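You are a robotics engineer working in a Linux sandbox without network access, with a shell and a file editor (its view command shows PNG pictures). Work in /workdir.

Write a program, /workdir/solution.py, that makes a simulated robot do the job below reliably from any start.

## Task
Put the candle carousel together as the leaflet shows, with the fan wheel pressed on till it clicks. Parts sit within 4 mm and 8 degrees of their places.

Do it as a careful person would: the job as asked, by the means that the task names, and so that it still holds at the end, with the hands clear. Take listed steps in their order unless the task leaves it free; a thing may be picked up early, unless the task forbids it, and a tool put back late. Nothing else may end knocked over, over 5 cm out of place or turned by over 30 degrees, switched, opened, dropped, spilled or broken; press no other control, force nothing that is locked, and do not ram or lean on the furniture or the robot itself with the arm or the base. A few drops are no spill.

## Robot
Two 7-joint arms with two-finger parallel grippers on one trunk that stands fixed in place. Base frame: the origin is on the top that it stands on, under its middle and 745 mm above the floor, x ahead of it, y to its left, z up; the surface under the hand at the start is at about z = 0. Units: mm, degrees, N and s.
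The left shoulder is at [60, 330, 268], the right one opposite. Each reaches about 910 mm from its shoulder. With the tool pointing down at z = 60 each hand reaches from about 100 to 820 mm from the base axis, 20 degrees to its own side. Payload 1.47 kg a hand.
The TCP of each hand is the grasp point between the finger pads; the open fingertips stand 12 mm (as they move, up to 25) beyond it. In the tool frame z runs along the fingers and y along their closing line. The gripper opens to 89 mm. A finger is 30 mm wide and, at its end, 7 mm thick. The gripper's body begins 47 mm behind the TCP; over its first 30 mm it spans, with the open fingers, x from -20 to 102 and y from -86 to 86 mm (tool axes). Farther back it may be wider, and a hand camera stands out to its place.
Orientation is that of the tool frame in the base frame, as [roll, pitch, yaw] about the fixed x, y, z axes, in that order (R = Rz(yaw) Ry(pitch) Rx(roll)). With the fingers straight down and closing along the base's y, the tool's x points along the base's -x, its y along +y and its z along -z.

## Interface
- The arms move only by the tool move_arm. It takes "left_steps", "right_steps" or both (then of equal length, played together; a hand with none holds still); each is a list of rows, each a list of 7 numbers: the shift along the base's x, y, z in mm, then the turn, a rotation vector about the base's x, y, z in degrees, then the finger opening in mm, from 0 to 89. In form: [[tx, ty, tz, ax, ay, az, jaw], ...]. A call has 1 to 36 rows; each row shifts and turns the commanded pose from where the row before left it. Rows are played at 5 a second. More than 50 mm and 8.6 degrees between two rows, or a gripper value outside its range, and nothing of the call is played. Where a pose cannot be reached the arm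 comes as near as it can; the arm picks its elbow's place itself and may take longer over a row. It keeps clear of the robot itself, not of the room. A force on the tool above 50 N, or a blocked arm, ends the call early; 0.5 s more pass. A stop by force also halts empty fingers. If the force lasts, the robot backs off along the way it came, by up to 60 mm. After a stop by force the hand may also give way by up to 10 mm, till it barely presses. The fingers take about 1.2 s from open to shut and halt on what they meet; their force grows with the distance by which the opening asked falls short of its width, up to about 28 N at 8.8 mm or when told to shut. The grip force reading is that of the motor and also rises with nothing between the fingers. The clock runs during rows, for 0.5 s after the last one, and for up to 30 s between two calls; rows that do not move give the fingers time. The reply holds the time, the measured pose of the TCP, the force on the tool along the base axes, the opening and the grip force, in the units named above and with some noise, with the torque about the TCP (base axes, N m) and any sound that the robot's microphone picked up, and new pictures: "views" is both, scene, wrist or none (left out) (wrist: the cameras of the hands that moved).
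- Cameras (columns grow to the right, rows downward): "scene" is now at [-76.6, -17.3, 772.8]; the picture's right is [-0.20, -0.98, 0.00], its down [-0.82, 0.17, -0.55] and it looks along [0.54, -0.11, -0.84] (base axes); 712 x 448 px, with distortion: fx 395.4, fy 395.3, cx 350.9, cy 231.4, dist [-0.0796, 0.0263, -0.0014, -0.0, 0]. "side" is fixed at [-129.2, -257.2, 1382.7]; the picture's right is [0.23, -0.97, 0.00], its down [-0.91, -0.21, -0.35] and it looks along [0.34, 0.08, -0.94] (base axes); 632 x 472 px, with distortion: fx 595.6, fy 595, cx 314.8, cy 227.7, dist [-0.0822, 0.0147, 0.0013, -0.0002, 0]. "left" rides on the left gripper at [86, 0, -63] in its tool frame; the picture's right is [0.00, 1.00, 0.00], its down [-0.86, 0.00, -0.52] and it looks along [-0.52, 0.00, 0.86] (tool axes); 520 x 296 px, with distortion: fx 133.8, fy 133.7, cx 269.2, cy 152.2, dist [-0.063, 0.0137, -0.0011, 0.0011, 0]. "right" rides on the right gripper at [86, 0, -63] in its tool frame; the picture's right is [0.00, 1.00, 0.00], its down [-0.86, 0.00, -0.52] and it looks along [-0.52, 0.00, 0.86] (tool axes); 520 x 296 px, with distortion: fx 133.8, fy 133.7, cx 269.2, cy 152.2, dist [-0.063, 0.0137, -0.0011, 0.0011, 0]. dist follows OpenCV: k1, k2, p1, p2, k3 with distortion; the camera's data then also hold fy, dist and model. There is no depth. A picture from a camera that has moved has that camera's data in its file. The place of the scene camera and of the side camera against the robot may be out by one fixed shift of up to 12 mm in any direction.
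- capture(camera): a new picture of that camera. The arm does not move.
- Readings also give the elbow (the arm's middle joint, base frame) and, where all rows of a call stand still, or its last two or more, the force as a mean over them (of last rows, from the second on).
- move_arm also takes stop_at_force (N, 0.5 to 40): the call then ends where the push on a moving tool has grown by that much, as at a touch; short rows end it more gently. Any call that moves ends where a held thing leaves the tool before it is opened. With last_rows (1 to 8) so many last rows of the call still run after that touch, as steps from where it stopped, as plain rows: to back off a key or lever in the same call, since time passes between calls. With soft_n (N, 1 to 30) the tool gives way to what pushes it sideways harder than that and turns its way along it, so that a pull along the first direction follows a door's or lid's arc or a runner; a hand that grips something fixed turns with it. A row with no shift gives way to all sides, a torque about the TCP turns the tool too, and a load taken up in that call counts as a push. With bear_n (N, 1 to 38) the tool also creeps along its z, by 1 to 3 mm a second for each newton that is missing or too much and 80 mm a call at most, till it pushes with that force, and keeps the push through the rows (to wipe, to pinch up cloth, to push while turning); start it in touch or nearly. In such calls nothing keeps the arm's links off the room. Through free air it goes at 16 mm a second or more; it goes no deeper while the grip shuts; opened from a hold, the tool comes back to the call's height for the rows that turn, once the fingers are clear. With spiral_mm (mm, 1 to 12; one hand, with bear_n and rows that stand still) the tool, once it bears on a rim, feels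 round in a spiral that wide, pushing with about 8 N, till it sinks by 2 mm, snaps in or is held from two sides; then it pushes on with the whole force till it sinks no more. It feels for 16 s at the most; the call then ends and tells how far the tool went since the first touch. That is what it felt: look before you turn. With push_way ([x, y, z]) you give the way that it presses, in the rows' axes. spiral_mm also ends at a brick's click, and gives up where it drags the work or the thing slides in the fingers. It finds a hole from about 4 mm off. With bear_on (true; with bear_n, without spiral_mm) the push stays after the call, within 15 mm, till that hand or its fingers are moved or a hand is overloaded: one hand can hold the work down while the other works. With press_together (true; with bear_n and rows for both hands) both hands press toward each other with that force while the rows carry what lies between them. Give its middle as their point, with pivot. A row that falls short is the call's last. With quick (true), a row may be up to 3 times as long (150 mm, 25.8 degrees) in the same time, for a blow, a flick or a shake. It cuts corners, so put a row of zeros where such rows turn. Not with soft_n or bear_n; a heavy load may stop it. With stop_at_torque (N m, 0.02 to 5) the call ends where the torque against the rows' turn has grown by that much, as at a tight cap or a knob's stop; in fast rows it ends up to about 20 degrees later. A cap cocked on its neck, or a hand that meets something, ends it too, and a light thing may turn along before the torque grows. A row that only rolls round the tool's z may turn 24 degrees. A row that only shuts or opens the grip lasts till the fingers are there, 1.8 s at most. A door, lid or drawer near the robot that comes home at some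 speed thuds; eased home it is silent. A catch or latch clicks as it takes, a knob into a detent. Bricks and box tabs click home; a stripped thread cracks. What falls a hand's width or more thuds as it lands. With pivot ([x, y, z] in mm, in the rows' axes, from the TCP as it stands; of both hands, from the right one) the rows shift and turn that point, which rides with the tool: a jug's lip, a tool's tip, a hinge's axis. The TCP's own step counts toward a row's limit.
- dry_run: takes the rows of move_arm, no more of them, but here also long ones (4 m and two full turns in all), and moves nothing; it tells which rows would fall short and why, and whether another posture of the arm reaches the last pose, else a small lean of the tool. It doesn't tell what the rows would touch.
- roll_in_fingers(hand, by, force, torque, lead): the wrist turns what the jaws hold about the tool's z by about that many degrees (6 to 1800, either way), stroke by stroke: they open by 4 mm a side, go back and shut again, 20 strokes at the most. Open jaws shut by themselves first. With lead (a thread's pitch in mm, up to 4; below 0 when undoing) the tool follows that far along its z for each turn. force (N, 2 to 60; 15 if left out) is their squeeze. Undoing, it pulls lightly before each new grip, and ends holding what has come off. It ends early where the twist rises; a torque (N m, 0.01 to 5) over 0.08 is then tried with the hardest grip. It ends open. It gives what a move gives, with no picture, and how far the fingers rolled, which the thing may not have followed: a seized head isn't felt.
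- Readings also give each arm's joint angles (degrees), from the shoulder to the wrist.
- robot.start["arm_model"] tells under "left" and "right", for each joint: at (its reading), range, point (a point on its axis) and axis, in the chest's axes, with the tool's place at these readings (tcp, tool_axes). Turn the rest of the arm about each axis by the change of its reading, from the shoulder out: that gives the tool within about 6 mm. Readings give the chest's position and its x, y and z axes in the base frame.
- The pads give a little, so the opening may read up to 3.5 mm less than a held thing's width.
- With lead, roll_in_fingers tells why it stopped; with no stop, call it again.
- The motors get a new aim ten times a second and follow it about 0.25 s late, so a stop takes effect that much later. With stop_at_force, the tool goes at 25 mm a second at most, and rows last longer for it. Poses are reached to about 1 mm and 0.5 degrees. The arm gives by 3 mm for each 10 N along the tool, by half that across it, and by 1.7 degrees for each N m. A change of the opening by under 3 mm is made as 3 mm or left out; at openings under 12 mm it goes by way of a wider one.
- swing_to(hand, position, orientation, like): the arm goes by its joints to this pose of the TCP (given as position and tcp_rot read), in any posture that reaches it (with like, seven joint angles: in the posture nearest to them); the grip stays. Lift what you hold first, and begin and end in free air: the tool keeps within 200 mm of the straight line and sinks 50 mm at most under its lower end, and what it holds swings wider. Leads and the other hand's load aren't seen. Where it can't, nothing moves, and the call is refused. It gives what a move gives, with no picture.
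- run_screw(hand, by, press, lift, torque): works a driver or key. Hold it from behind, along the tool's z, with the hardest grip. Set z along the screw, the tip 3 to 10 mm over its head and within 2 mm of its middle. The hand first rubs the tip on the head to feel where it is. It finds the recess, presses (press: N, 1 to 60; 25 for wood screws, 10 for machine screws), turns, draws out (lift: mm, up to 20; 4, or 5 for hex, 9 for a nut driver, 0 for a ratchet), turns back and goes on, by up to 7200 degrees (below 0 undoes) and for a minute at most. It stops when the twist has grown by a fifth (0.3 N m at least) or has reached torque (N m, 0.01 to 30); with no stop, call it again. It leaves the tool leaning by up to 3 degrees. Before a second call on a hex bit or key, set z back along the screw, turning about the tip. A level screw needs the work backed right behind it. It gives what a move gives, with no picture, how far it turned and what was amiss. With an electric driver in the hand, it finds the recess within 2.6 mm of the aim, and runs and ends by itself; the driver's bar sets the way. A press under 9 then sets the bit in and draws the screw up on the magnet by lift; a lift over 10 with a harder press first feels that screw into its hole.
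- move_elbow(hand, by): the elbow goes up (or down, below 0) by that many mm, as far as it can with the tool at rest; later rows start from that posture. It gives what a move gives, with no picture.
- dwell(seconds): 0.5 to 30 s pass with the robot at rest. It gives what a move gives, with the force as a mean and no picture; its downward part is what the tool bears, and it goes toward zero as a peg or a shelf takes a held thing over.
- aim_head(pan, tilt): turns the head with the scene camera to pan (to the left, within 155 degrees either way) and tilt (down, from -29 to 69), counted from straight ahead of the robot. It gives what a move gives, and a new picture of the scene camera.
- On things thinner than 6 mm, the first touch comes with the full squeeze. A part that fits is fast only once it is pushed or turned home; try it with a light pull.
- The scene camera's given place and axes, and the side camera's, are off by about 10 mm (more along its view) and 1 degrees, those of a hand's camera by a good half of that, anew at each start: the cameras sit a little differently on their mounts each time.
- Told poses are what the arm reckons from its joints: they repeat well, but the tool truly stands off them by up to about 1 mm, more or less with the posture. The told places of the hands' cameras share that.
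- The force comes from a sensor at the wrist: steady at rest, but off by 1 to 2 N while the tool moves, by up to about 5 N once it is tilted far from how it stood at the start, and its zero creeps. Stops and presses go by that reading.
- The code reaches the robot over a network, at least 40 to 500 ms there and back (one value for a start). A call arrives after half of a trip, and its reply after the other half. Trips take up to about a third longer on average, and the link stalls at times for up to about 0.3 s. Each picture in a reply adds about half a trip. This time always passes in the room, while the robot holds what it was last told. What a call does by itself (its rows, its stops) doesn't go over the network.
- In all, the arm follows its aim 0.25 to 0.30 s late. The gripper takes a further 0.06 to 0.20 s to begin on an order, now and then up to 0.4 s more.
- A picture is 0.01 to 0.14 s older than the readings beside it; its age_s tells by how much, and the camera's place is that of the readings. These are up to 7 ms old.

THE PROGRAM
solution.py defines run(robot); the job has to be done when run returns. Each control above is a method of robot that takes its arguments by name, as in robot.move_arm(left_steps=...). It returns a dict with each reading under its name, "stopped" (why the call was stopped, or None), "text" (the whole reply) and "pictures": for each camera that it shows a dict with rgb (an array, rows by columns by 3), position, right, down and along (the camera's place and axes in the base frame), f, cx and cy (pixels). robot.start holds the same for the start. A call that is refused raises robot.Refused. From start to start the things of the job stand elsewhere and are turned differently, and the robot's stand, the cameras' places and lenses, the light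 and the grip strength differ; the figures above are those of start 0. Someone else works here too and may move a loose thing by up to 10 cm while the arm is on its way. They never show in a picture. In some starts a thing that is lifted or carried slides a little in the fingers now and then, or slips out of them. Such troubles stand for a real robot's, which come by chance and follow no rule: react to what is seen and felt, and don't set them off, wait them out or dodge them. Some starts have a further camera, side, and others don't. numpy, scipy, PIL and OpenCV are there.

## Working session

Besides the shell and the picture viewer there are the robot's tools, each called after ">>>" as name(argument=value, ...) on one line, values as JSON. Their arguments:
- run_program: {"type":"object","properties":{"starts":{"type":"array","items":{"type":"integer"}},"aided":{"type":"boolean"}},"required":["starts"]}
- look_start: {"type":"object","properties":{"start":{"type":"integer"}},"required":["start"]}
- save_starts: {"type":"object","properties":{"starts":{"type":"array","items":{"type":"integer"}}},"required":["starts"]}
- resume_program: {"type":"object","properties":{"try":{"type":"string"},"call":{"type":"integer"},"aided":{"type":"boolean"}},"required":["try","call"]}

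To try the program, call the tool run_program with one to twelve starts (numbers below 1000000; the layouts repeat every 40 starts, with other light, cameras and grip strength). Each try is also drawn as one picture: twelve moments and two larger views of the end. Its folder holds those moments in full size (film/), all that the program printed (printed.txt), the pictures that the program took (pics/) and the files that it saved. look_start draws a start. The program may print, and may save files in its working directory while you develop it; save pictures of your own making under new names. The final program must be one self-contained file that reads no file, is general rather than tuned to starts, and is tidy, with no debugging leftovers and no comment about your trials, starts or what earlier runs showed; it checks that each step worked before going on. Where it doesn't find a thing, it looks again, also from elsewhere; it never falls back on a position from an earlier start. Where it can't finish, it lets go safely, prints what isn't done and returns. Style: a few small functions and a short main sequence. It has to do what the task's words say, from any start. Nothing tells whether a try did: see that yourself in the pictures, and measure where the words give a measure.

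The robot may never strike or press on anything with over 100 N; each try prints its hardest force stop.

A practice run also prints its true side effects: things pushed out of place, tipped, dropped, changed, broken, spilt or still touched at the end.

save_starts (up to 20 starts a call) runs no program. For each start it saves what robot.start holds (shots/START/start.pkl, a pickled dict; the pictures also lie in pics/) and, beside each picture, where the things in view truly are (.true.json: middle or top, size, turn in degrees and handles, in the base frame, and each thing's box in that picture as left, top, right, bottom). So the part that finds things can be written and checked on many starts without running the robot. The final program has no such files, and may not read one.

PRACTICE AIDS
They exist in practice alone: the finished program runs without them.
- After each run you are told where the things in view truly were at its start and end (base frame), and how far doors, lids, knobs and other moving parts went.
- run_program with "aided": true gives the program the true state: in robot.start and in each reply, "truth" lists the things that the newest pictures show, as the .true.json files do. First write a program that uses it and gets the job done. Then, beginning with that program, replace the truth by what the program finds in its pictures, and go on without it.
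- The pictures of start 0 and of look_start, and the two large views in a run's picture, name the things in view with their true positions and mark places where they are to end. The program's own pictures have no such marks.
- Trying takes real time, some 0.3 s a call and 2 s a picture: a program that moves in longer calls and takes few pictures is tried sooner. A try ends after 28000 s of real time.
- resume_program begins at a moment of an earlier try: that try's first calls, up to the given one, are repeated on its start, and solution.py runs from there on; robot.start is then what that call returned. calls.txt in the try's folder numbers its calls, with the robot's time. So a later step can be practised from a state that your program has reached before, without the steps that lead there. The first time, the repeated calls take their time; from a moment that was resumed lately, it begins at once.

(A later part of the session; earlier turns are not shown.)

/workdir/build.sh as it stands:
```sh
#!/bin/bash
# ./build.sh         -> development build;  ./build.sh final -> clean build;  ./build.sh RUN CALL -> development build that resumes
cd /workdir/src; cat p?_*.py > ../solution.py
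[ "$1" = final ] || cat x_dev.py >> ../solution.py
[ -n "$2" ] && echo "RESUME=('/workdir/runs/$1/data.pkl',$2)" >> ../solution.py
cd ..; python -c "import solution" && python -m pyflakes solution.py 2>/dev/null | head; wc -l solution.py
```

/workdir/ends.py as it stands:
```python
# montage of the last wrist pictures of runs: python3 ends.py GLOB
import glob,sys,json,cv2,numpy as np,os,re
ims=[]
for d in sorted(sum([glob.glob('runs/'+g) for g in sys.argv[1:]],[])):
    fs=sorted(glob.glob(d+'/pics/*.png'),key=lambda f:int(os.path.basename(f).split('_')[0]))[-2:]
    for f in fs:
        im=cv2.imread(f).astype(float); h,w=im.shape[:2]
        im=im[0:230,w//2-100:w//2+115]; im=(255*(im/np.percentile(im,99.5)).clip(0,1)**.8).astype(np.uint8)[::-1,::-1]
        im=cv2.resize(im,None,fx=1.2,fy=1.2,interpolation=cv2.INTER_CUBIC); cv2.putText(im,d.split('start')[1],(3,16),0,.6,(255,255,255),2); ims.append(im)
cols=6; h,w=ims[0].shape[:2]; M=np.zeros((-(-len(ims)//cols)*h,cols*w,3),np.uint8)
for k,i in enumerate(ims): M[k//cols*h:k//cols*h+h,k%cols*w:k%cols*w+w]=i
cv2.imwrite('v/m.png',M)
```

View /workdir/v/m.png

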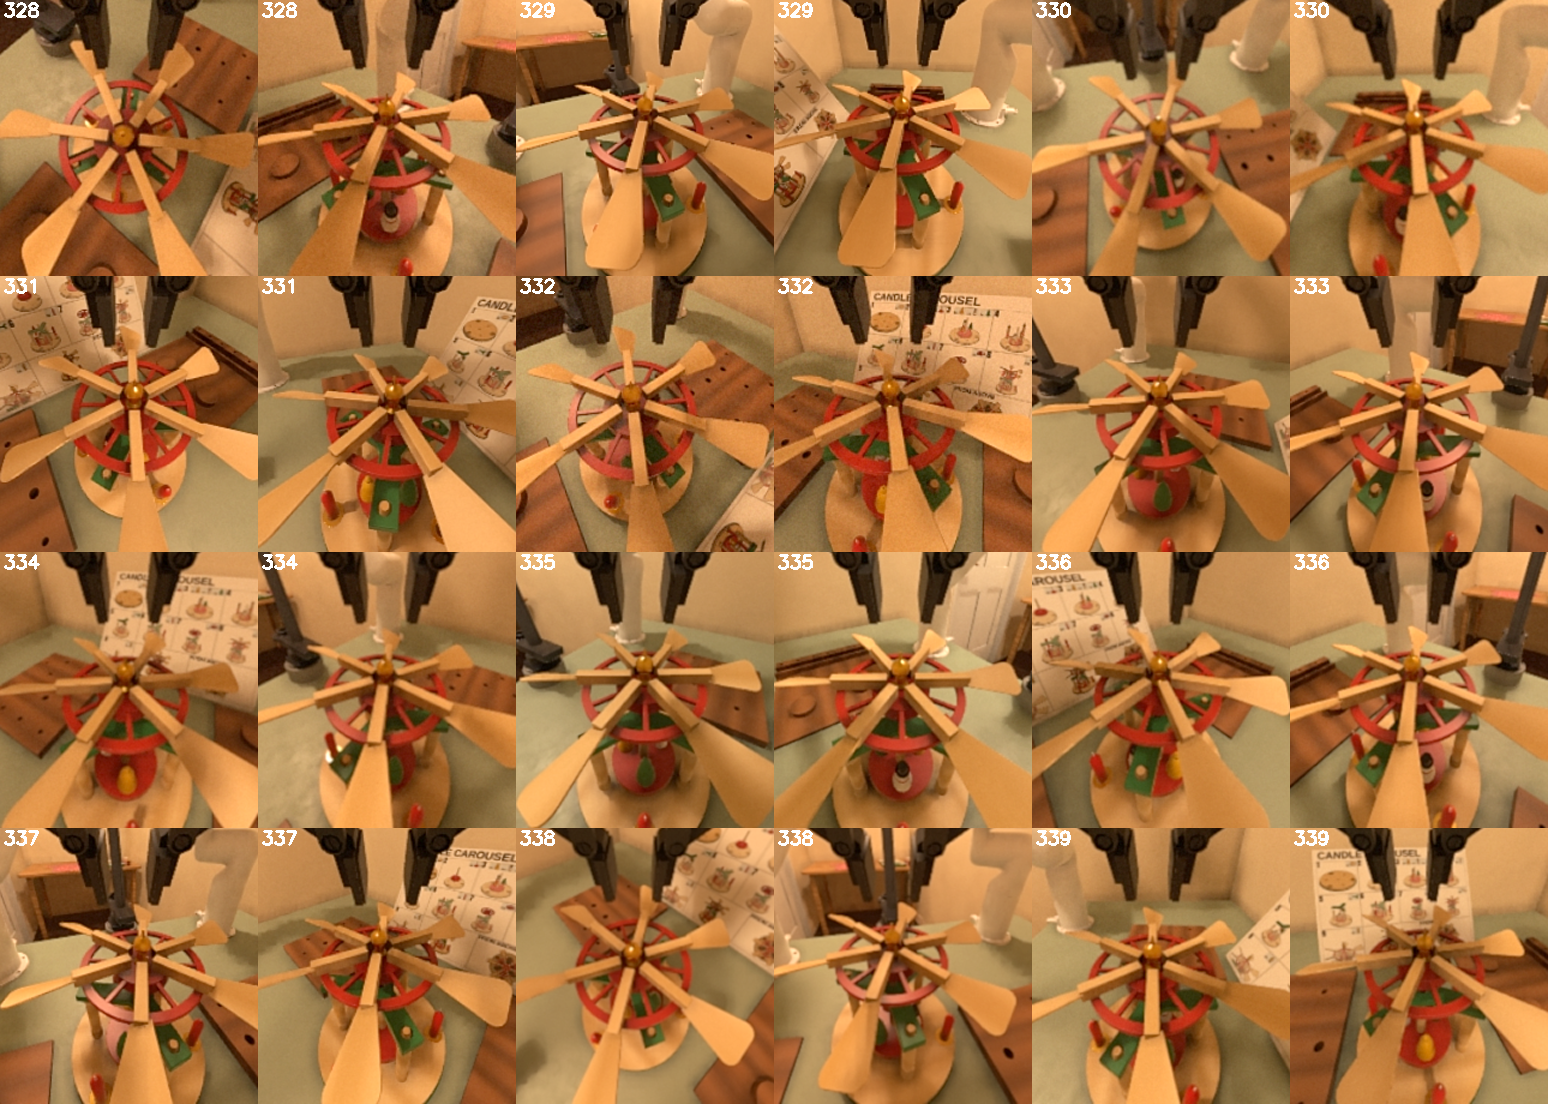

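View /workdir/runs/064_start331/film.png

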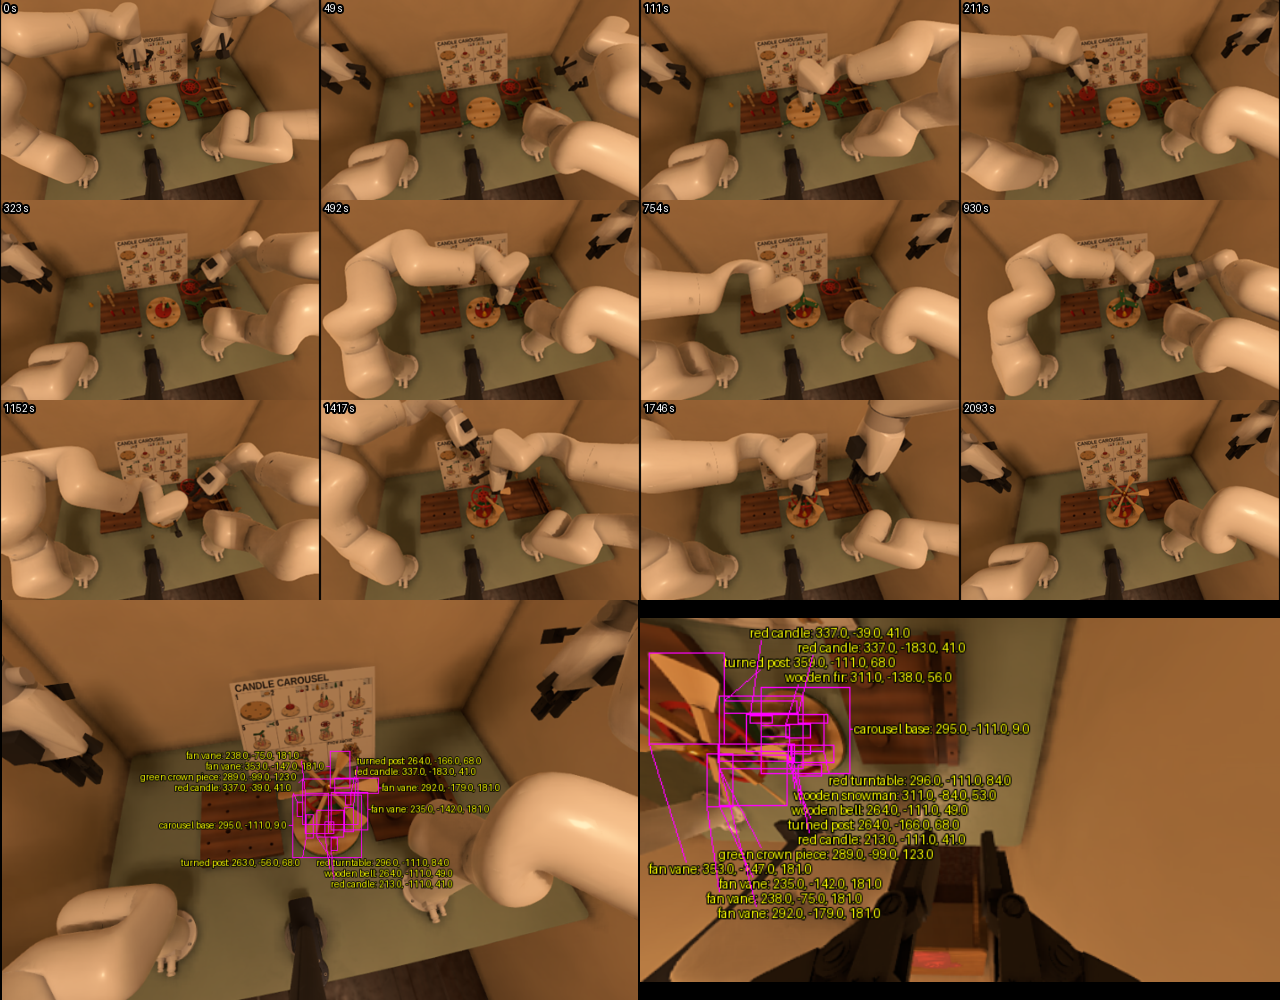

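```bash
cd /workdir; grep -n -i "stop\|left the" runs/064_start331/calls.txt | grep -vi "changed by" | head -20 | cut -c1-200; grep -c swing runs/064_start331/calls.txt; ls runs/064_start331/pics/*.png | wc -l
```

```text
279
213
```

```bash
cd /workdir; ./build.sh
```

```text
2014 solution.py
```

>>> run_program(starts=[340,341,342,343,344,345,346,347,348,349,350,351])

```text
start 340: the program ran to its end; ended at 1949 s after 890 calls; force stops 0; side effects: none; picture: runs/065_start340/film.png
truly, at the start (base frame, mm): carousel base middle [392.0, -59.0, 9.0], turned -85.0 degrees; red turntable middle [470.0, 130.0, 87.0], turned -90.0 degrees; wooden fir middle [231.0, 188.0, 31.0], turned 88.0 degrees; wooden snowman middle [488.0, 336.0, 28.0], turned -28.0 degrees; wooden bell middle [391.0, 329.0, 25.0], turned -152.0 degrees; turned post middle [500.0, 225.0, 71.0], turned -90.0 degrees; red candle middle [368.0, 105.0, 41.0], turned -90.0 degrees; turned post middle [470.0, 280.0, 71.0], turned -90.0 degrees; red candle middle [368.0, 165.0, 41.0], turned -90.0 degrees; turned post middle [435.0, 225.0, 71.0], turned -90.0 degrees; red candle middle [368.0, 225.0, 41.0], turned -90.0 degrees; green crown piece middle [347.0, -253.0, 31.0], turned -30.0 degrees; fan vane middle [220.0, -491.0, 9.0], turned -132.0 degrees; fan vane middle [344.0, -402.0, 29.0], turned 90.0 degrees; fan vane middle [620.0, -309.0, 9.0], turned -19.0 degrees; fan vane middle [432.0, -402.0, 29.0], turned 90.0 degrees
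truly, at the end (base frame, mm): carousel base middle [392.0, -59.0, 9.0], turned -85.0 degrees; red turntable middle [392.0, -59.0, 84.0], turned -84.0 degrees; wooden fir middle [410.0, -84.0, 56.0], turned 94.0 degrees; wooden snowman middle [405.0, -31.0, 53.0], turned -14.0 degrees; wooden bell middle [362.0, -62.0, 49.0], turned -37.0 degrees; turned post middle [365.0, -117.0, 68.0], turned -137.0 degrees; red candle middle [440.0, -127.0, 41.0], turned -82.0 degrees; turned post middle [355.0, -7.0, 68.0], turned 15.0 degrees; red candle middle [427.0, 16.0, 41.0], turned -98.0 degrees; turned post middle [456.0, -53.0, 68.0], turned -145.0 degrees; red candle middle [309.0, -67.0, 41.0], turned 144.0 degrees; green crown piece middle [384.0, -48.0, 123.0], turned 35.0 degrees; fan vane middle [385.0, 8.0, 181.0], turned 96.0 degrees; fan vane middle [398.0, -127.0, 181.0], turned -85.0 degrees; fan vane middle [330.0, -32.0, 181.0], turned 156.0 degrees; fan vane middle [337.0, -99.0, 181.0], turned -144.0 degrees
Trouble: the vane is upside down
Trouble: the other hand cannot take the vane
The carousel is complete.
calls 890 pics 177 real 1320 cpu 179 built 19

start 341: the program ran to its end; ended at 1575 s after 801 calls; force stops 0; side effects: none; picture: runs/065_start341/film.png
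truly, at the start (base frame, mm): carousel base middle [345.0, -60.0, 9.0], turned -90.0 degrees; red turntable middle [470.0, 130.0, 87.0], turned -90.0 degrees; wooden fir middle [487.0, 48.0, 31.0], turned 84.0 degrees; wooden snowman middle [271.0, 318.0, 28.0], turned 167.0 degrees; wooden bell middle [478.0, 330.0, 25.0], turned -133.0 degrees; turned post middle [500.0, 225.0, 71.0], turned -90.0 degrees; red candle middle [368.0, 105.0, 41.0], turned -90.0 degrees; turned post middle [470.0, 280.0, 71.0], turned -90.0 degrees; red candle middle [368.0, 165.0, 41.0], turned -90.0 degrees; turned post middle [435.0, 225.0, 71.0], turned -90.0 degrees; red candle middle [368.0, 225.0, 41.0], turned -90.0 degrees; green crown piece middle [299.0, -249.0, 31.0], turned -29.0 degrees; fan vane middle [206.0, -440.0, 11.0], turned 72.0 degrees; fan vane middle [300.0, -398.0, 29.0], turned 91.0 degrees; fan vane middle [344.0, -397.0, 29.0], turned 91.0 degrees; fan vane middle [440.0, -506.0, 9.0], turned -4.0 degrees
truly, at the end (base frame, mm): carousel base middle [345.0, -60.0, 9.0], turned -90.0 degrees; red turntable middle [345.0, -60.0, 84.0], turned -89.0 degrees; wooden fir middle [361.0, -86.0, 56.0], turned 106.0 degrees; wooden snowman middle [360.0, -33.0, 53.0], turned -72.0 degrees; wooden bell middle [314.0, -60.0, 49.0], turned -13.0 degrees; turned post middle [313.0, -116.0, 68.0], turned -131.0 degrees; red candle middle [387.0, 12.0, 41.0], turned -97.0 degrees; turned post middle [313.0, -5.0, 68.0], turned 3.0 degrees; red candle middle [386.0, -132.0, 41.0], turned -94.0 degrees; turned post middle [409.0, -60.0, 68.0], turned -133.0 degrees; red candle middle [262.0, -60.0, 41.0], turned 135.0 degrees; green crown piece middle [338.0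, -49.0, 123.0], turned 30.0 degrees; fan vane middle [404.0, -94.0, 181.0], turned -30.0 degrees; fan vane middle [345.0, -128.0, 181.0], turned -90.0 degrees; fan vane middle [286.0, -94.0, 181.0], turned -150.0 degrees; fan vane middle [346.0, 8.0, 181.0], turned 90.0 degrees
Trouble: there is no room to grip the vane
The carousel is complete.
calls 801 pics 166 real 1150 cpu 156 built 19

start 342: the program ran to its end; ended at 1683 s after 822 calls; force stops 0; side effects: none; picture: runs/065_start342/film.png
truly, at the start (base frame, mm): carousel base middle [332.0, -64.0, 9.0], turned -91.0 degrees; red turntable middle [645.0, 263.0, 80.0], turned 115.0 degrees; wooden fir middle [473.0, 13.0, 31.0], turned 92.0 degrees; wooden snowman middle [358.0, 382.0, 28.0], turned -162.0 degrees; wooden bell middle [204.0, 99.0, 25.0], turned -104.0 degrees; turned post middle [500.0, 225.0, 71.0], turned -90.0 degrees; red candle middle [368.0, 105.0, 41.0], turned -90.0 degrees; turned post middle [470.0, 280.0, 71.0], turned -90.0 degrees; red candle middle [368.0, 165.0, 41.0], turned -90.0 degrees; turned post middle [435.0, 225.0, 71.0], turned -90.0 degrees; red candle middle [368.0, 225.0, 41.0], turned -90.0 degrees; green crown piece middle [347.0, -253.0, 31.0], turned -30.0 degrees; fan vane middle [199.0, -292.0, 9.0], turned 101.0 degrees; fan vane middle [574.0, -461.0, 9.0], turned -99.0 degrees; fan vane middle [447.0, -506.0, 9.0], turned 151.0 degrees; fan vane middle [432.0, -402.0, 29.0], turned 90.0 degrees
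truly, at the end (base frame, mm): carousel base middle [333.0, -64.0, 9.0], turned -91.0 degrees; red turntable middle [333.0, -64.0, 84.0], turned 26.0 degrees; wooden fir middle [346.0, -91.0, 56.0], turned 96.0 degrees; wooden snowman middle [350.0, -38.0, 53.0], turned -111.0 degrees; wooden bell middle [302.0, -62.0, 49.0], turned 150.0 degrees; turned post middle [299.0, -119.0, 68.0], turned -142.0 degrees; red candle middle [375.0, 7.0, 41.0], turned -96.0 degrees; turned post middle [302.0, -8.0, 68.0], turned -47.0 degrees; red candle middle [372.0, -137.0, 41.0], turned -89.0 degrees; turned post middle [396.0, -65.0, 68.0], turned -149.0 degrees; red candle middle [249.0, -62.0, 41.0], turned 139.0 degrees; green crown piece middle [326.0, -52.0, 123.0], turned 29.0 degrees; fan vane middle [274.0, -97.0, 181.0], turned -151.0 degrees; fan vane middle [391.0, -99.0, 181.0], turned -31.0 degrees; fan vane middle [392.0, -31.0, 181.0], turned 29.0 degrees; fan vane middle [331.0, -131.0, 181.0], turned -91.0 degrees
The carousel is complete.
calls 822 pics 168 real 1228 cpu 170 built 19

start 343: the program ran to its end; ended at 1630 s after 850 calls; force stops 0; side effects: none; picture: runs/065_start343/film.png
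truly, at the start (base frame, mm): carousel base middle [321.0, -44.0, 9.0], turned -91.0 degrees; red turntable middle [470.0, 130.0, 87.0], turned -90.0 degrees; wooden fir middle [505.0, -119.0, 31.0], turned 60.0 degrees; wooden snowman middle [229.0, 148.0, 28.0], turned 153.0 degrees; wooden bell middle [578.0, 284.0, 25.0], turned -136.0 degrees; turned post middle [500.0, 225.0, 71.0], turned -90.0 degrees; red candle middle [368.0, 105.0, 41.0], turned -90.0 degrees; turned post middle [470.0, 280.0, 71.0], turned -90.0 degrees; red candle middle [368.0, 165.0, 41.0], turned -90.0 degrees; turned post middle [435.0, 225.0, 71.0], turned -90.0 degrees; red candle middle [368.0, 225.0, 41.0], turned -90.0 degrees; green crown piece middle [329.0, -248.0, 31.0], turned -30.0 degrees; fan vane middle [282.0, -398.0, 29.0], turned 90.0 degrees; fan vane middle [352.0, -528.0, 9.0], turned -124.0 degrees; fan vane middle [208.0, -475.0, 8.0], turned -124.0 degrees; fan vane middle [414.0, -397.0, 29.0], turned 90.0 degrees
truly, at the end (base frame, mm): carousel base middle [321.0, -44.0, 9.0], turned -91.0 degrees; red turntable middle [321.0, -45.0, 84.0], turned -90.0 degrees; wooden fir middle [336.0, -71.0, 56.0], turned 154.0 degrees; wooden snowman middle [337.0, -18.0, 53.0], turned 140.0 degrees; wooden bell middle [290.0, -45.0, 49.0], turned 9.0 degrees; turned post middle [288.0, -100.0, 68.0], turned -140.0 degrees; red candle middle [364.0, 27.0, 41.0], turned -106.0 degrees; turned post middle [290.0, 12.0, 68.0], turned -32.0 degrees; red candle middle [361.0, -117.0, 41.0], turned -92.0 degrees; turned post middle [385.0, -46.0, 68.0], turned -133.0 degrees; red candle middle [238.0, -43.0, 41.0], turned 144.0 degrees; green crown piece middle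 [314.0, -32.0, 123.0], turned 29.0 degrees; fan vane middle [261.0, -76.0, 181.0], turned -152.0 degrees; fan vane middle [379.0, -81.0, 181.0], turned -32.0 degrees; fan vane middle [324.0, 23.0, 181.0], turned 88.0 degrees; fan vane middle [318.0, -112.0, 181.0], turned -92.0 degrees
Trouble: the vane is upside down
Trouble: the other hand cannot take the vane
The carousel is complete.
calls 850 pics 173 real 1190 cpu 158 built 19

start 344: the program ran to its end; ended at 1549 s after 808 calls; force stops 0; side effects: none; picture: runs/065_start344/film.png
truly, at the start (base frame, mm): carousel base middle [300.0, -97.0, 9.0], turned -90.0 degrees; red turntable middle [420.0, 80.0, 87.0], turned -90.0 degrees; wooden fir middle [224.0, 281.0, 31.0], turned 100.0 degrees; wooden snowman middle [188.0, 115.0, 28.0], turned 54.0 degrees; wooden bell middle [207.0, 183.0, 25.0], turned 66.0 degrees; turned post middle [450.0, 175.0, 71.0], turned -90.0 degrees; red candle middle [318.0, 55.0, 41.0], turned -90.0 degrees; turned post middle [420.0, 230.0, 71.0], turned -90.0 degrees; red candle middle [318.0, 115.0, 41.0], turned -90.0 degrees; turned post middle [385.0, 175.0, 71.0], turned -90.0 degrees; red candle middle [318.0, 175.0, 41.0], turned -90.0 degrees; green crown piece middle [297.0, -303.0, 31.0], turned -30.0 degrees; fan vane middle [204.0, -553.0, 11.0], turned -1.0 degrees; fan vane middle [294.0, -452.0, 29.0], turned 90.0 degrees; fan vane middle [338.0, -452.0, 29.0], turned 90.0 degrees; fan vane middle [382.0, -452.0, 29.0], turned 90.0 degrees
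truly, at the end (base frame, mm): carousel base middle [300.0, -97.0, 9.0], turned -90.0 degrees; red turntable middle [301.0, -97.0, 84.0], turned -91.0 degrees; wooden fir middle [315.0, -124.0, 56.0], turned 114.0 degrees; wooden snowman middle [317.0, -71.0, 53.0], turned 39.0 degrees; wooden bell middle [270.0, -96.0, 49.0], turned -41.0 degrees; turned post middle [364.0, -97.0, 68.0], turned -84.0 degrees; red candle middle [342.0, -25.0, 41.0], turned -90.0 degrees; turned post middle [269.0, -41.0, 68.0], turned 70.0 degrees; red candle middle [342.0, -169.0, 41.0], turned -94.0 degrees; turned post middle [268.0, -152.0, 68.0], turned 159.0 degrees; red candle middle [217.0, -97.0, 41.0], turned 142.0 degrees; green crown piece middle [294.0, -85.0, 123.0], turned 30.0 degrees; fan vane middle [301.0, -29.0, 181.0], turned 90.0 degrees; fan vane middle [242.0, -131.0, 181.0], turned -151.0 degrees; fan vane middle [300.0, -165.0, 181.0], turned -90.0 degrees; fan vane middle [242.0, -63.0, 181.0], turned 150.0 degrees
The carousel is complete.
calls 808 pics 162 real 1108 cpu 143 built 19

start 345: the program ran to its end; ended at 2150 s after 1029 calls; force stops 0; side effects: none; picture: runs/065_start345/film.png
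truly, at the start (base frame, mm): carousel base middle [362.0, -115.0, 9.0], turned -91.0 degrees; red turntable middle [227.0, 61.0, 76.0], turned 98.0 degrees; wooden fir middle [325.0, 322.0, 31.0], turned 17.0 degrees; wooden snowman middle [229.0, 216.0, 28.0], turned -65.0 degrees; wooden bell middle [269.0, 294.0, 10.0], turned 163.0 degrees; turned post middle [491.0, 184.0, 71.0], turned -89.0 degrees; red candle middle [362.0, 61.0, 41.0], turned -89.0 degrees; turned post middle [460.0, 238.0, 71.0], turned -89.0 degrees; red candle middle [361.0, 121.0, 41.0], turned -89.0 degrees; turned post middle [426.0, 183.0, 71.0], turned -89.0 degrees; red candle middle [359.0, 181.0, 41.0], turned -89.0 degrees; green crown piece middle [347.0, -303.0, 31.0], turned -30.0 degrees; fan vane middle [300.0, -452.0, 29.0], turned 90.0 degrees; fan vane middle [344.0, -452.0, 29.0], turned 90.0 degrees; fan vane middle [616.0, -485.0, 9.0], turned -23.0 degrees; fan vane middle [201.0, -489.0, 9.0], turned -158.0 degrees
truly, at the end (base frame, mm): carousel base middle [362.0, -114.0, 9.0], turned -91.0 degrees; red turntable middle [362.0, -114.0, 84.0], turned 29.0 degrees; wooden fir middle [377.0, -141.0, 56.0], turned -36.0 degrees; wooden snowman middle [377.0, -88.0, 53.0], turned 46.0 degrees; wooden bell middle [331.0, -114.0, 49.0], turned -77.0 degrees; turned post middle [328.0, -169.0, 68.0], turned -141.0 degrees; red candle middle [402.0, -187.0, 41.0], turned -98.0 degrees; turned post middle [331.0, -58.0, 68.0], turned 7.0 degrees; red candle middle [405.0, -43.0, 41.0], turned -104.0 degrees; turned post middle [426.0, -116.0, 68.0], turned -144.0 degrees; red candle middle [278.0, -112.0, 41.0], turned 145.0 degrees; green crown piece middle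 [355.0, -102.0, 123.0], turned 29.0 degrees; fan vane middle [420.0, -150.0, 181.0], turned -32.0 degrees; fan vane middle [302.0, -147.0, 181.0], turned -151.0 degrees; fan vane middle [363.0, -46.0, 181.0], turned 89.0 degrees; fan vane middle [421.0, -82.0, 181.0], turned 29.0 degrees
Trouble: the vane does not go in
Trouble: the other hand cannot take the vane
The carousel is complete.
calls 1029 pics 195 real 1488 cpu 182 built 19

start 346: the program ran to its end; ended at 1545 s after 808 calls; force stops 0; side effects: none; picture: runs/065_start346/film.png
truly, at the start (base frame, mm): carousel base middle [345.0, -10.0, 9.0], turned -90.0 degrees; red turntable middle [470.0, 180.0, 87.0], turned -90.0 degrees; wooden fir middle [219.0, 234.0, 31.0], turned -53.0 degrees; wooden snowman middle [475.0, 392.0, 28.0], turned 31.0 degrees; wooden bell middle [207.0, -32.0, 25.0], turned 55.0 degrees; turned post middle [500.0, 275.0, 71.0], turned -90.0 degrees; red candle middle [368.0, 155.0, 41.0], turned -90.0 degrees; turned post middle [470.0, 330.0, 71.0], turned -90.0 degrees; red candle middle [368.0, 215.0, 41.0], turned -90.0 degrees; turned post middle [435.0, 275.0, 71.0], turned -90.0 degrees; red candle middle [368.0, 275.0, 41.0], turned -90.0 degrees; green crown piece middle [303.0, -230.0, 31.0], turned -38.0 degrees; fan vane middle [235.0, -371.0, 29.0], turned 82.0 degrees; fan vane middle [279.0, -378.0, 29.0], turned 82.0 degrees; fan vane middle [322.0, -384.0, 29.0], turned 82.0 degrees; fan vane middle [366.0, -390.0, 29.0], turned 82.0 degrees
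truly, at the end (base frame, mm): carousel base middle [345.0, -10.0, 9.0], turned -90.0 degrees; red turntable middle [345.0, -10.0, 84.0], turned -92.0 degrees; wooden fir middle [360.0, -37.0, 56.0], turned -69.0 degrees; wooden snowman middle [361.0, 17.0, 53.0], turned 35.0 degrees; wooden bell middle [315.0, -9.0, 49.0], turned -27.0 degrees; turned post middle [313.0, -66.0, 68.0], turned -138.0 degrees; red candle middle [387.0, 62.0, 41.0], turned -95.0 degrees; turned post middle [313.0, 45.0, 68.0], turned -22.0 degrees; red candle middle [386.0, -82.0, 41.0], turned -101.0 degrees; turned post middle [409.0, -10.0, 68.0], turned -148.0 degrees; red candle middle [262.0, -10.0, 41.0], turned 130.0 degrees; green crown piece middle [338.0, 2.0, 123.0], turned 30.0 degrees; fan vane middle [287.0, 25.0, 181.0], turned 149.0 degrees; fan vane middle [285.0, -42.0, 181.0], turned -152.0 degrees; fan vane middle [343.0, -78.0, 181.0], turned -92.0 degrees; fan vane middle [403.0, -46.0, 181.0], turned -32.0 degrees
Trouble: the other hand cannot take the vane
The carousel is complete.
calls 808 pics 164 real 1154 cpu 157 built 19

start 347: the program ran to its end; ended at 1890 s after 842 calls; force stops 0; side effects: none; picture: runs/065_start347/film.png
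truly, at the start (base frame, mm): carousel base middle [336.0, -56.0, 9.0], turned -88.0 degrees; red turntable middle [454.0, 125.0, 87.0], turned -91.0 degrees; wooden fir middle [273.0, 331.0, 31.0], turned -102.0 degrees; wooden snowman middle [417.0, 377.0, 28.0], turned 99.0 degrees; wooden bell middle [403.0, 350.0, 10.0], turned -147.0 degrees; turned post middle [485.0, 220.0, 71.0], turned -91.0 degrees; red candle middle [351.0, 102.0, 41.0], turned -91.0 degrees; turned post middle [456.0, 275.0, 71.0], turned -91.0 degrees; red candle middle [352.0, 162.0, 41.0], turned -91.0 degrees; turned post middle [420.0, 221.0, 71.0], turned -91.0 degrees; red candle middle [353.0, 222.0, 41.0], turned -91.0 degrees; green crown piece middle [347.0, -253.0, 31.0], turned -30.0 degrees; fan vane middle [426.0, -503.0, 9.0], turned 157.0 degrees; fan vane middle [309.0, -526.0, 9.0], turned -93.0 degrees; fan vane middle [206.0, -423.0, 9.0], turned 125.0 degrees; fan vane middle [432.0, -402.0, 29.0], turned 90.0 degrees
truly, at the end (base frame, mm): carousel base middle [337.0, -56.0, 9.0], turned -88.0 degrees; red turntable middle [337.0, -56.0, 84.0], turned -82.0 degrees; wooden fir middle [356.0, -80.0, 56.0], turned 159.0 degrees; wooden snowman middle [348.0, -27.0, 53.0], turned 125.0 degrees; wooden bell middle [306.0, -60.0, 49.0], turned 172.0 degrees; turned post middle [306.0, -112.0, 68.0], turned -134.0 degrees; red candle middle [376.0, 18.0, 41.0], turned -100.0 degrees; turned post middle [303.0, -1.0, 68.0], turned -29.0 degrees; red candle middle [380.0, -126.0, 41.0], turned -97.0 degrees; turned post middle [401.0, -53.0, 68.0], turned -138.0 degrees; red candle middle [253.0, -58.0, 41.0], turned 147.0 degrees; green crown piece middle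 [330.0, -44.0, 123.0], turned 32.0 degrees; fan vane middle [394.0, -20.0, 181.0], turned 32.0 degrees; fan vane middle [397.0, -88.0, 181.0], turned -28.0 degrees; fan vane middle [277.0, -24.0, 181.0], turned 152.0 degrees; fan vane middle [279.0, -92.0, 181.0], turned -148.0 degrees
The carousel is complete.
calls 842 pics 172 real 1268 cpu 167 built 19

start 348: the program ran to its end; ended at 1531 s after 813 calls; force stops 0; side effects: none; picture: runs/065_start348/film.png
truly, at the start (base frame, mm): carousel base middle [297.0, -51.0, 9.0], turned -88.0 degrees; red turntable middle [385.0, 372.0, 76.0], turned 100.0 degrees; wooden fir middle [213.0, 208.0, 31.0], turned -137.0 degrees; wooden snowman middle [259.0, 156.0, 28.0], turned 112.0 degrees; wooden bell middle [255.0, 88.0, 25.0], turned -8.0 degrees; turned post middle [501.0, 237.0, 71.0], turned -92.0 degrees; red candle middle [365.0, 121.0, 41.0], turned -92.0 degrees; turned post middle [473.0, 293.0, 71.0], turned -92.0 degrees; red candle middle [367.0, 181.0, 41.0], turned -92.0 degrees; turned post middle [436.0, 239.0, 71.0], turned -92.0 degrees; red candle middle [369.0, 241.0, 41.0], turned -92.0 degrees; green crown piece middle [329.0, -246.0, 31.0], turned -30.0 degrees; fan vane middle [282.0, -395.0, 29.0], turned 90.0 degrees; fan vane middle [326.0, -395.0, 29.0], turned 90.0 degrees; fan vane middle [207.0, -404.0, 9.0], turned 106.0 degrees; fan vane middle [518.0, -440.0, 29.0], turned -80.0 degrees
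truly, at the end (base frame, mm): carousel base middle [297.0, -52.0, 9.0], turned -88.0 degrees; red turntable middle [297.0, -52.0, 84.0], turned 33.0 degrees; wooden fir middle [314.0, -77.0, 56.0], turned -163.0 degrees; wooden snowman middle [311.0, -24.0, 53.0], turned -11.0 degrees; wooden bell middle [266.0, -53.0, 49.0], turned -30.0 degrees; turned post middle [267.0, -108.0, 68.0], turned -147.0 degrees; red candle middle [341.0, -122.0, 41.0], turned -89.0 degrees; turned post middle [263.0, 3.0, 68.0], turned -119.0 degrees; red candle middle [337.0, 22.0, 41.0], turned -93.0 degrees; turned post middle [361.0, -50.0, 68.0], turned -152.0 degrees; red candle middle [214.0, -54.0, 41.0], turned 131.0 degrees; green crown piece middle [290.0, -40.0, 123.0], turned 32.0 degrees; fan vane middle [240.0, -87.0, 181.0], turned -148.0 degrees; fan vane middle [299.0, -120.0, 181.0], turned -88.0 degrees; fan vane middle [295.0, 16.0, 181.0], turned 91.0 degrees; fan vane middle [357.0, -84.0, 181.0], turned -28.0 degrees
Trouble: no free way for the left hand
The carousel is complete.
calls 813 pics 163 real 1121 cpu 147 built 19

start 349: the program ran to its end; ended at 1597 s after 813 calls; force stops 0; side effects: none; picture: runs/065_start349/film.png
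truly, at the start (base frame, mm): carousel base middle [355.0, -59.0, 9.0], turned 90.0 degrees; red turntable middle [470.0, 130.0, 87.0], turned -90.0 degrees; wooden fir middle [211.0, 65.0, 10.0], turned -116.0 degrees; wooden snowman middle [316.0, 357.0, 28.0], turned 164.0 degrees; wooden bell middle [250.0, 306.0, 25.0], turned -30.0 degrees; turned post middle [500.0, 225.0, 71.0], turned -90.0 degrees; red candle middle [368.0, 105.0, 41.0], turned -90.0 degrees; turned post middle [470.0, 280.0, 71.0], turned -90.0 degrees; red candle middle [368.0, 165.0, 41.0], turned -90.0 degrees; turned post middle [435.0, 225.0, 71.0], turned -90.0 degrees; red candle middle [368.0, 225.0, 41.0], turned -90.0 degrees; green crown piece middle [347.0, -253.0, 31.0], turned -30.0 degrees; fan vane middle [245.0, -470.0, 9.0], turned 136.0 degrees; fan vane middle [203.0, -387.0, 9.0], turned 158.0 degrees; fan vane middle [388.0, -402.0, 29.0], turned 90.0 degrees; fan vane middle [478.0, -508.0, 9.0], turned -6.0 degrees
truly, at the end (base frame, mm): carousel base middle [355.0, -59.0, 9.0], turned 90.0 degrees; red turntable middle [355.0, -59.0, 84.0], turned -150.0 degrees; wooden fir middle [386.0, -59.0, 56.0], turned -107.0 degrees; wooden snowman middle [340.0, -32.0, 53.0], turned -106.0 degrees; wooden bell middle [339.0, -86.0, 49.0], turned -158.0 degrees; turned post middle [387.0, -4.0, 68.0], turned -21.0 degrees; red candle middle [438.0, -60.0, 41.0], turned -160.0 degrees; turned post middle [291.0, -59.0, 68.0], turned 130.0 degrees; red candle middle [313.0, -131.0, 41.0], turned -150.0 degrees; turned post middle [387.0, -115.0, 68.0], turned -174.0 degrees; red candle middle [314.0, 13.0, 41.0], turned 30.0 degrees; green crown piece middle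 [341.0, -59.0, 123.0], turned 90.0 degrees; fan vane middle [414.0, -26.0, 181.0], turned 30.0 degrees; fan vane middle [356.0, 9.0, 181.0], turned 90.0 degrees; fan vane middle [296.0, -92.0, 181.0], turned -151.0 degrees; fan vane middle [414.0, -93.0, 181.0], turned -31.0 degrees
The carousel is complete.
calls 813 pics 170 real 1173 cpu 164 built 19

start 350: the program ran to its end; ended at 1555 s after 812 calls; force stops 0; side effects: none; picture: runs/065_start350/film.png
truly, at the start (base frame, mm): carousel base middle [323.0, -57.0, 9.0], turned -90.0 degrees; red turntable middle [451.0, 125.0, 87.0], turned -94.0 degrees; wooden fir middle [249.0, 290.0, 31.0], turned -159.0 degrees; wooden snowman middle [340.0, 326.0, 28.0], turned 137.0 degrees; wooden bell middle [292.0, 352.0, 25.0], turned -85.0 degrees; turned post middle [488.0, 218.0, 71.0], turned -94.0 degrees; red candle middle [348.0, 107.0, 41.0], turned -94.0 degrees; turned post middle [462.0, 275.0, 71.0], turned -94.0 degrees; red candle middle [352.0, 167.0, 41.0], turned -94.0 degrees; turned post middle [423.0, 222.0, 71.0], turned -94.0 degrees; red candle middle [356.0, 227.0, 41.0], turned -94.0 degrees; green crown piece middle [251.0, -266.0, 31.0], turned -31.0 degrees; fan vane middle [203.0, -415.0, 29.0], turned 89.0 degrees; fan vane middle [247.0, -415.0, 29.0], turned 89.0 degrees; fan vane middle [291.0, -415.0, 29.0], turned 89.0 degrees; fan vane middle [150.0, -485.0, 9.0], turned 78.0 degrees
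truly, at the end (base frame, mm): carousel base middle [324.0, -57.0, 9.0], turned -90.0 degrees; red turntable middle [324.0, -57.0, 84.0], turned -89.0 degrees; wooden fir middle [340.0, -83.0, 56.0], turned 149.0 degrees; wooden snowman middle [338.0, -30.0, 53.0], turned 131.0 degrees; wooden bell middle [293.0, -58.0, 49.0], turned 95.0 degrees; turned post middle [291.0, -113.0, 68.0], turned -138.0 degrees; red candle middle [365.0, 14.0, 41.0], turned -94.0 degrees; turned post middle [292.0, -1.0, 68.0], turned -45.0 degrees; red candle middle [365.0, -130.0, 41.0], turned -97.0 degrees; turned post middle [388.0, -57.0, 68.0], turned -145.0 degrees; red candle middle [240.0, -57.0, 41.0], turned 132.0 degrees; green crown piece middle [338.0, -57.0, 123.0], turned -90.0 degrees; fan vane middle [383.0, -91.0, 181.0], turned -30.0 degrees; fan vane middle [265.0, -23.0, 181.0], turned 150.0 degrees; fan vane middle [265.0, -92.0, 181.0], turned -149.0 degrees; fan vane middle [382.0, -22.0, 181.0], turned 31.0 degrees
Trouble: the other hand cannot take the vane
The carousel is complete.
calls 812 pics 167 real 1159 cpu 156 built 19

start 351: the program ran to its end; ended at 2086 s after 875 calls; force stops 0; side effects: none; picture: runs/065_start351/film.png
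truly, at the start (base frame, mm): carousel base middle [390.0, -54.0, 9.0], turned -84.0 degrees; red turntable middle [470.0, 130.0, 87.0], turned -90.0 degrees; wooden fir middle [278.0, 366.0, 10.0], turned 153.0 degrees; wooden snowman middle [236.0, 173.0, 28.0], turned -7.0 degrees; wooden bell middle [228.0, 294.0, 25.0], turned 97.0 degrees; turned post middle [500.0, 225.0, 71.0], turned -90.0 degrees; red candle middle [368.0, 105.0, 41.0], turned -90.0 degrees; turned post middle [470.0, 280.0, 71.0], turned -90.0 degrees; red candle middle [368.0, 165.0, 41.0], turned -90.0 degrees; turned post middle [435.0, 225.0, 71.0], turned -90.0 degrees; red candle middle [368.0, 225.0, 41.0], turned -90.0 degrees; green crown piece middle [347.0, -253.0, 31.0], turned -30.0 degrees; fan vane middle [300.0, -402.0, 29.0], turned 90.0 degrees; fan vane middle [387.0, -511.0, 9.0], turned -167.0 degrees; fan vane middle [388.0, -402.0, 29.0], turned 90.0 degrees; fan vane middle [241.0, -473.0, 6.0], turned -101.0 degrees
truly, at the end (base frame, mm): carousel base middle [390.0, -54.0, 9.0], turned -84.0 degrees; red turntable middle [391.0, -54.0, 84.0], turned -84.0 degrees; wooden fir middle [409.0, -79.0, 56.0], turned 96.0 degrees; wooden snowman middle [403.0, -26.0, 53.0], turned 9.0 degrees; wooden bell middle [360.0, -57.0, 49.0], turned -62.0 degrees; turned post middle [364.0, -112.0, 68.0], turned -134.0 degrees; red candle middle [425.0, 22.0, 41.0], turned -99.0 degrees; turned post middle [353.0, -2.0, 68.0], turned 17.0 degrees; red candle middle [438.0, -122.0, 41.0], turned -90.0 degrees; turned post middle [454.0, -48.0, 68.0], turned -136.0 degrees; red candle middle [308.0, -62.0, 41.0], turned 140.0 degrees; green crown piece middle [382.0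, -43.0, 123.0], turned 35.0 degrees; fan vane middle [397.0, -122.0, 181.0], turned -85.0 degrees; fan vane middle [446.0, -14.0, 181.0], turned 36.0 degrees; fan vane middle [335.0, -93.0, 181.0], turned -144.0 degrees; fan vane middle [453.0, -82.0, 181.0], turned -24.0 degrees
Trouble: there is no room to grip the vane
Trouble: the other hand cannot take the finial
The carousel is complete.
calls 875 pics 177 real 1388 cpu 222 built 19
```

```bash
cd /workdir; ls runs | tail -20; grep -HE "leant|Traceback|thud" runs/065*/trace.txt | head; export OMP_NUM_THREADS=1; python3 ends.py '065_*'; ./build.sh final; cmp solution.py v/solution_064_final.py && echo same; wc -l solution.py
```

```text
064_start332
064_start333
064_start334
064_start335
064_start336
064_start337
064_start338
064_start339
065_start340
065_start341
065_start342
065_start343
065_start344
065_start345
065_start346
065_start347
065_start348
065_start349
065_start350
065_start351
1906 solution.py
same
1906 solution.py
```

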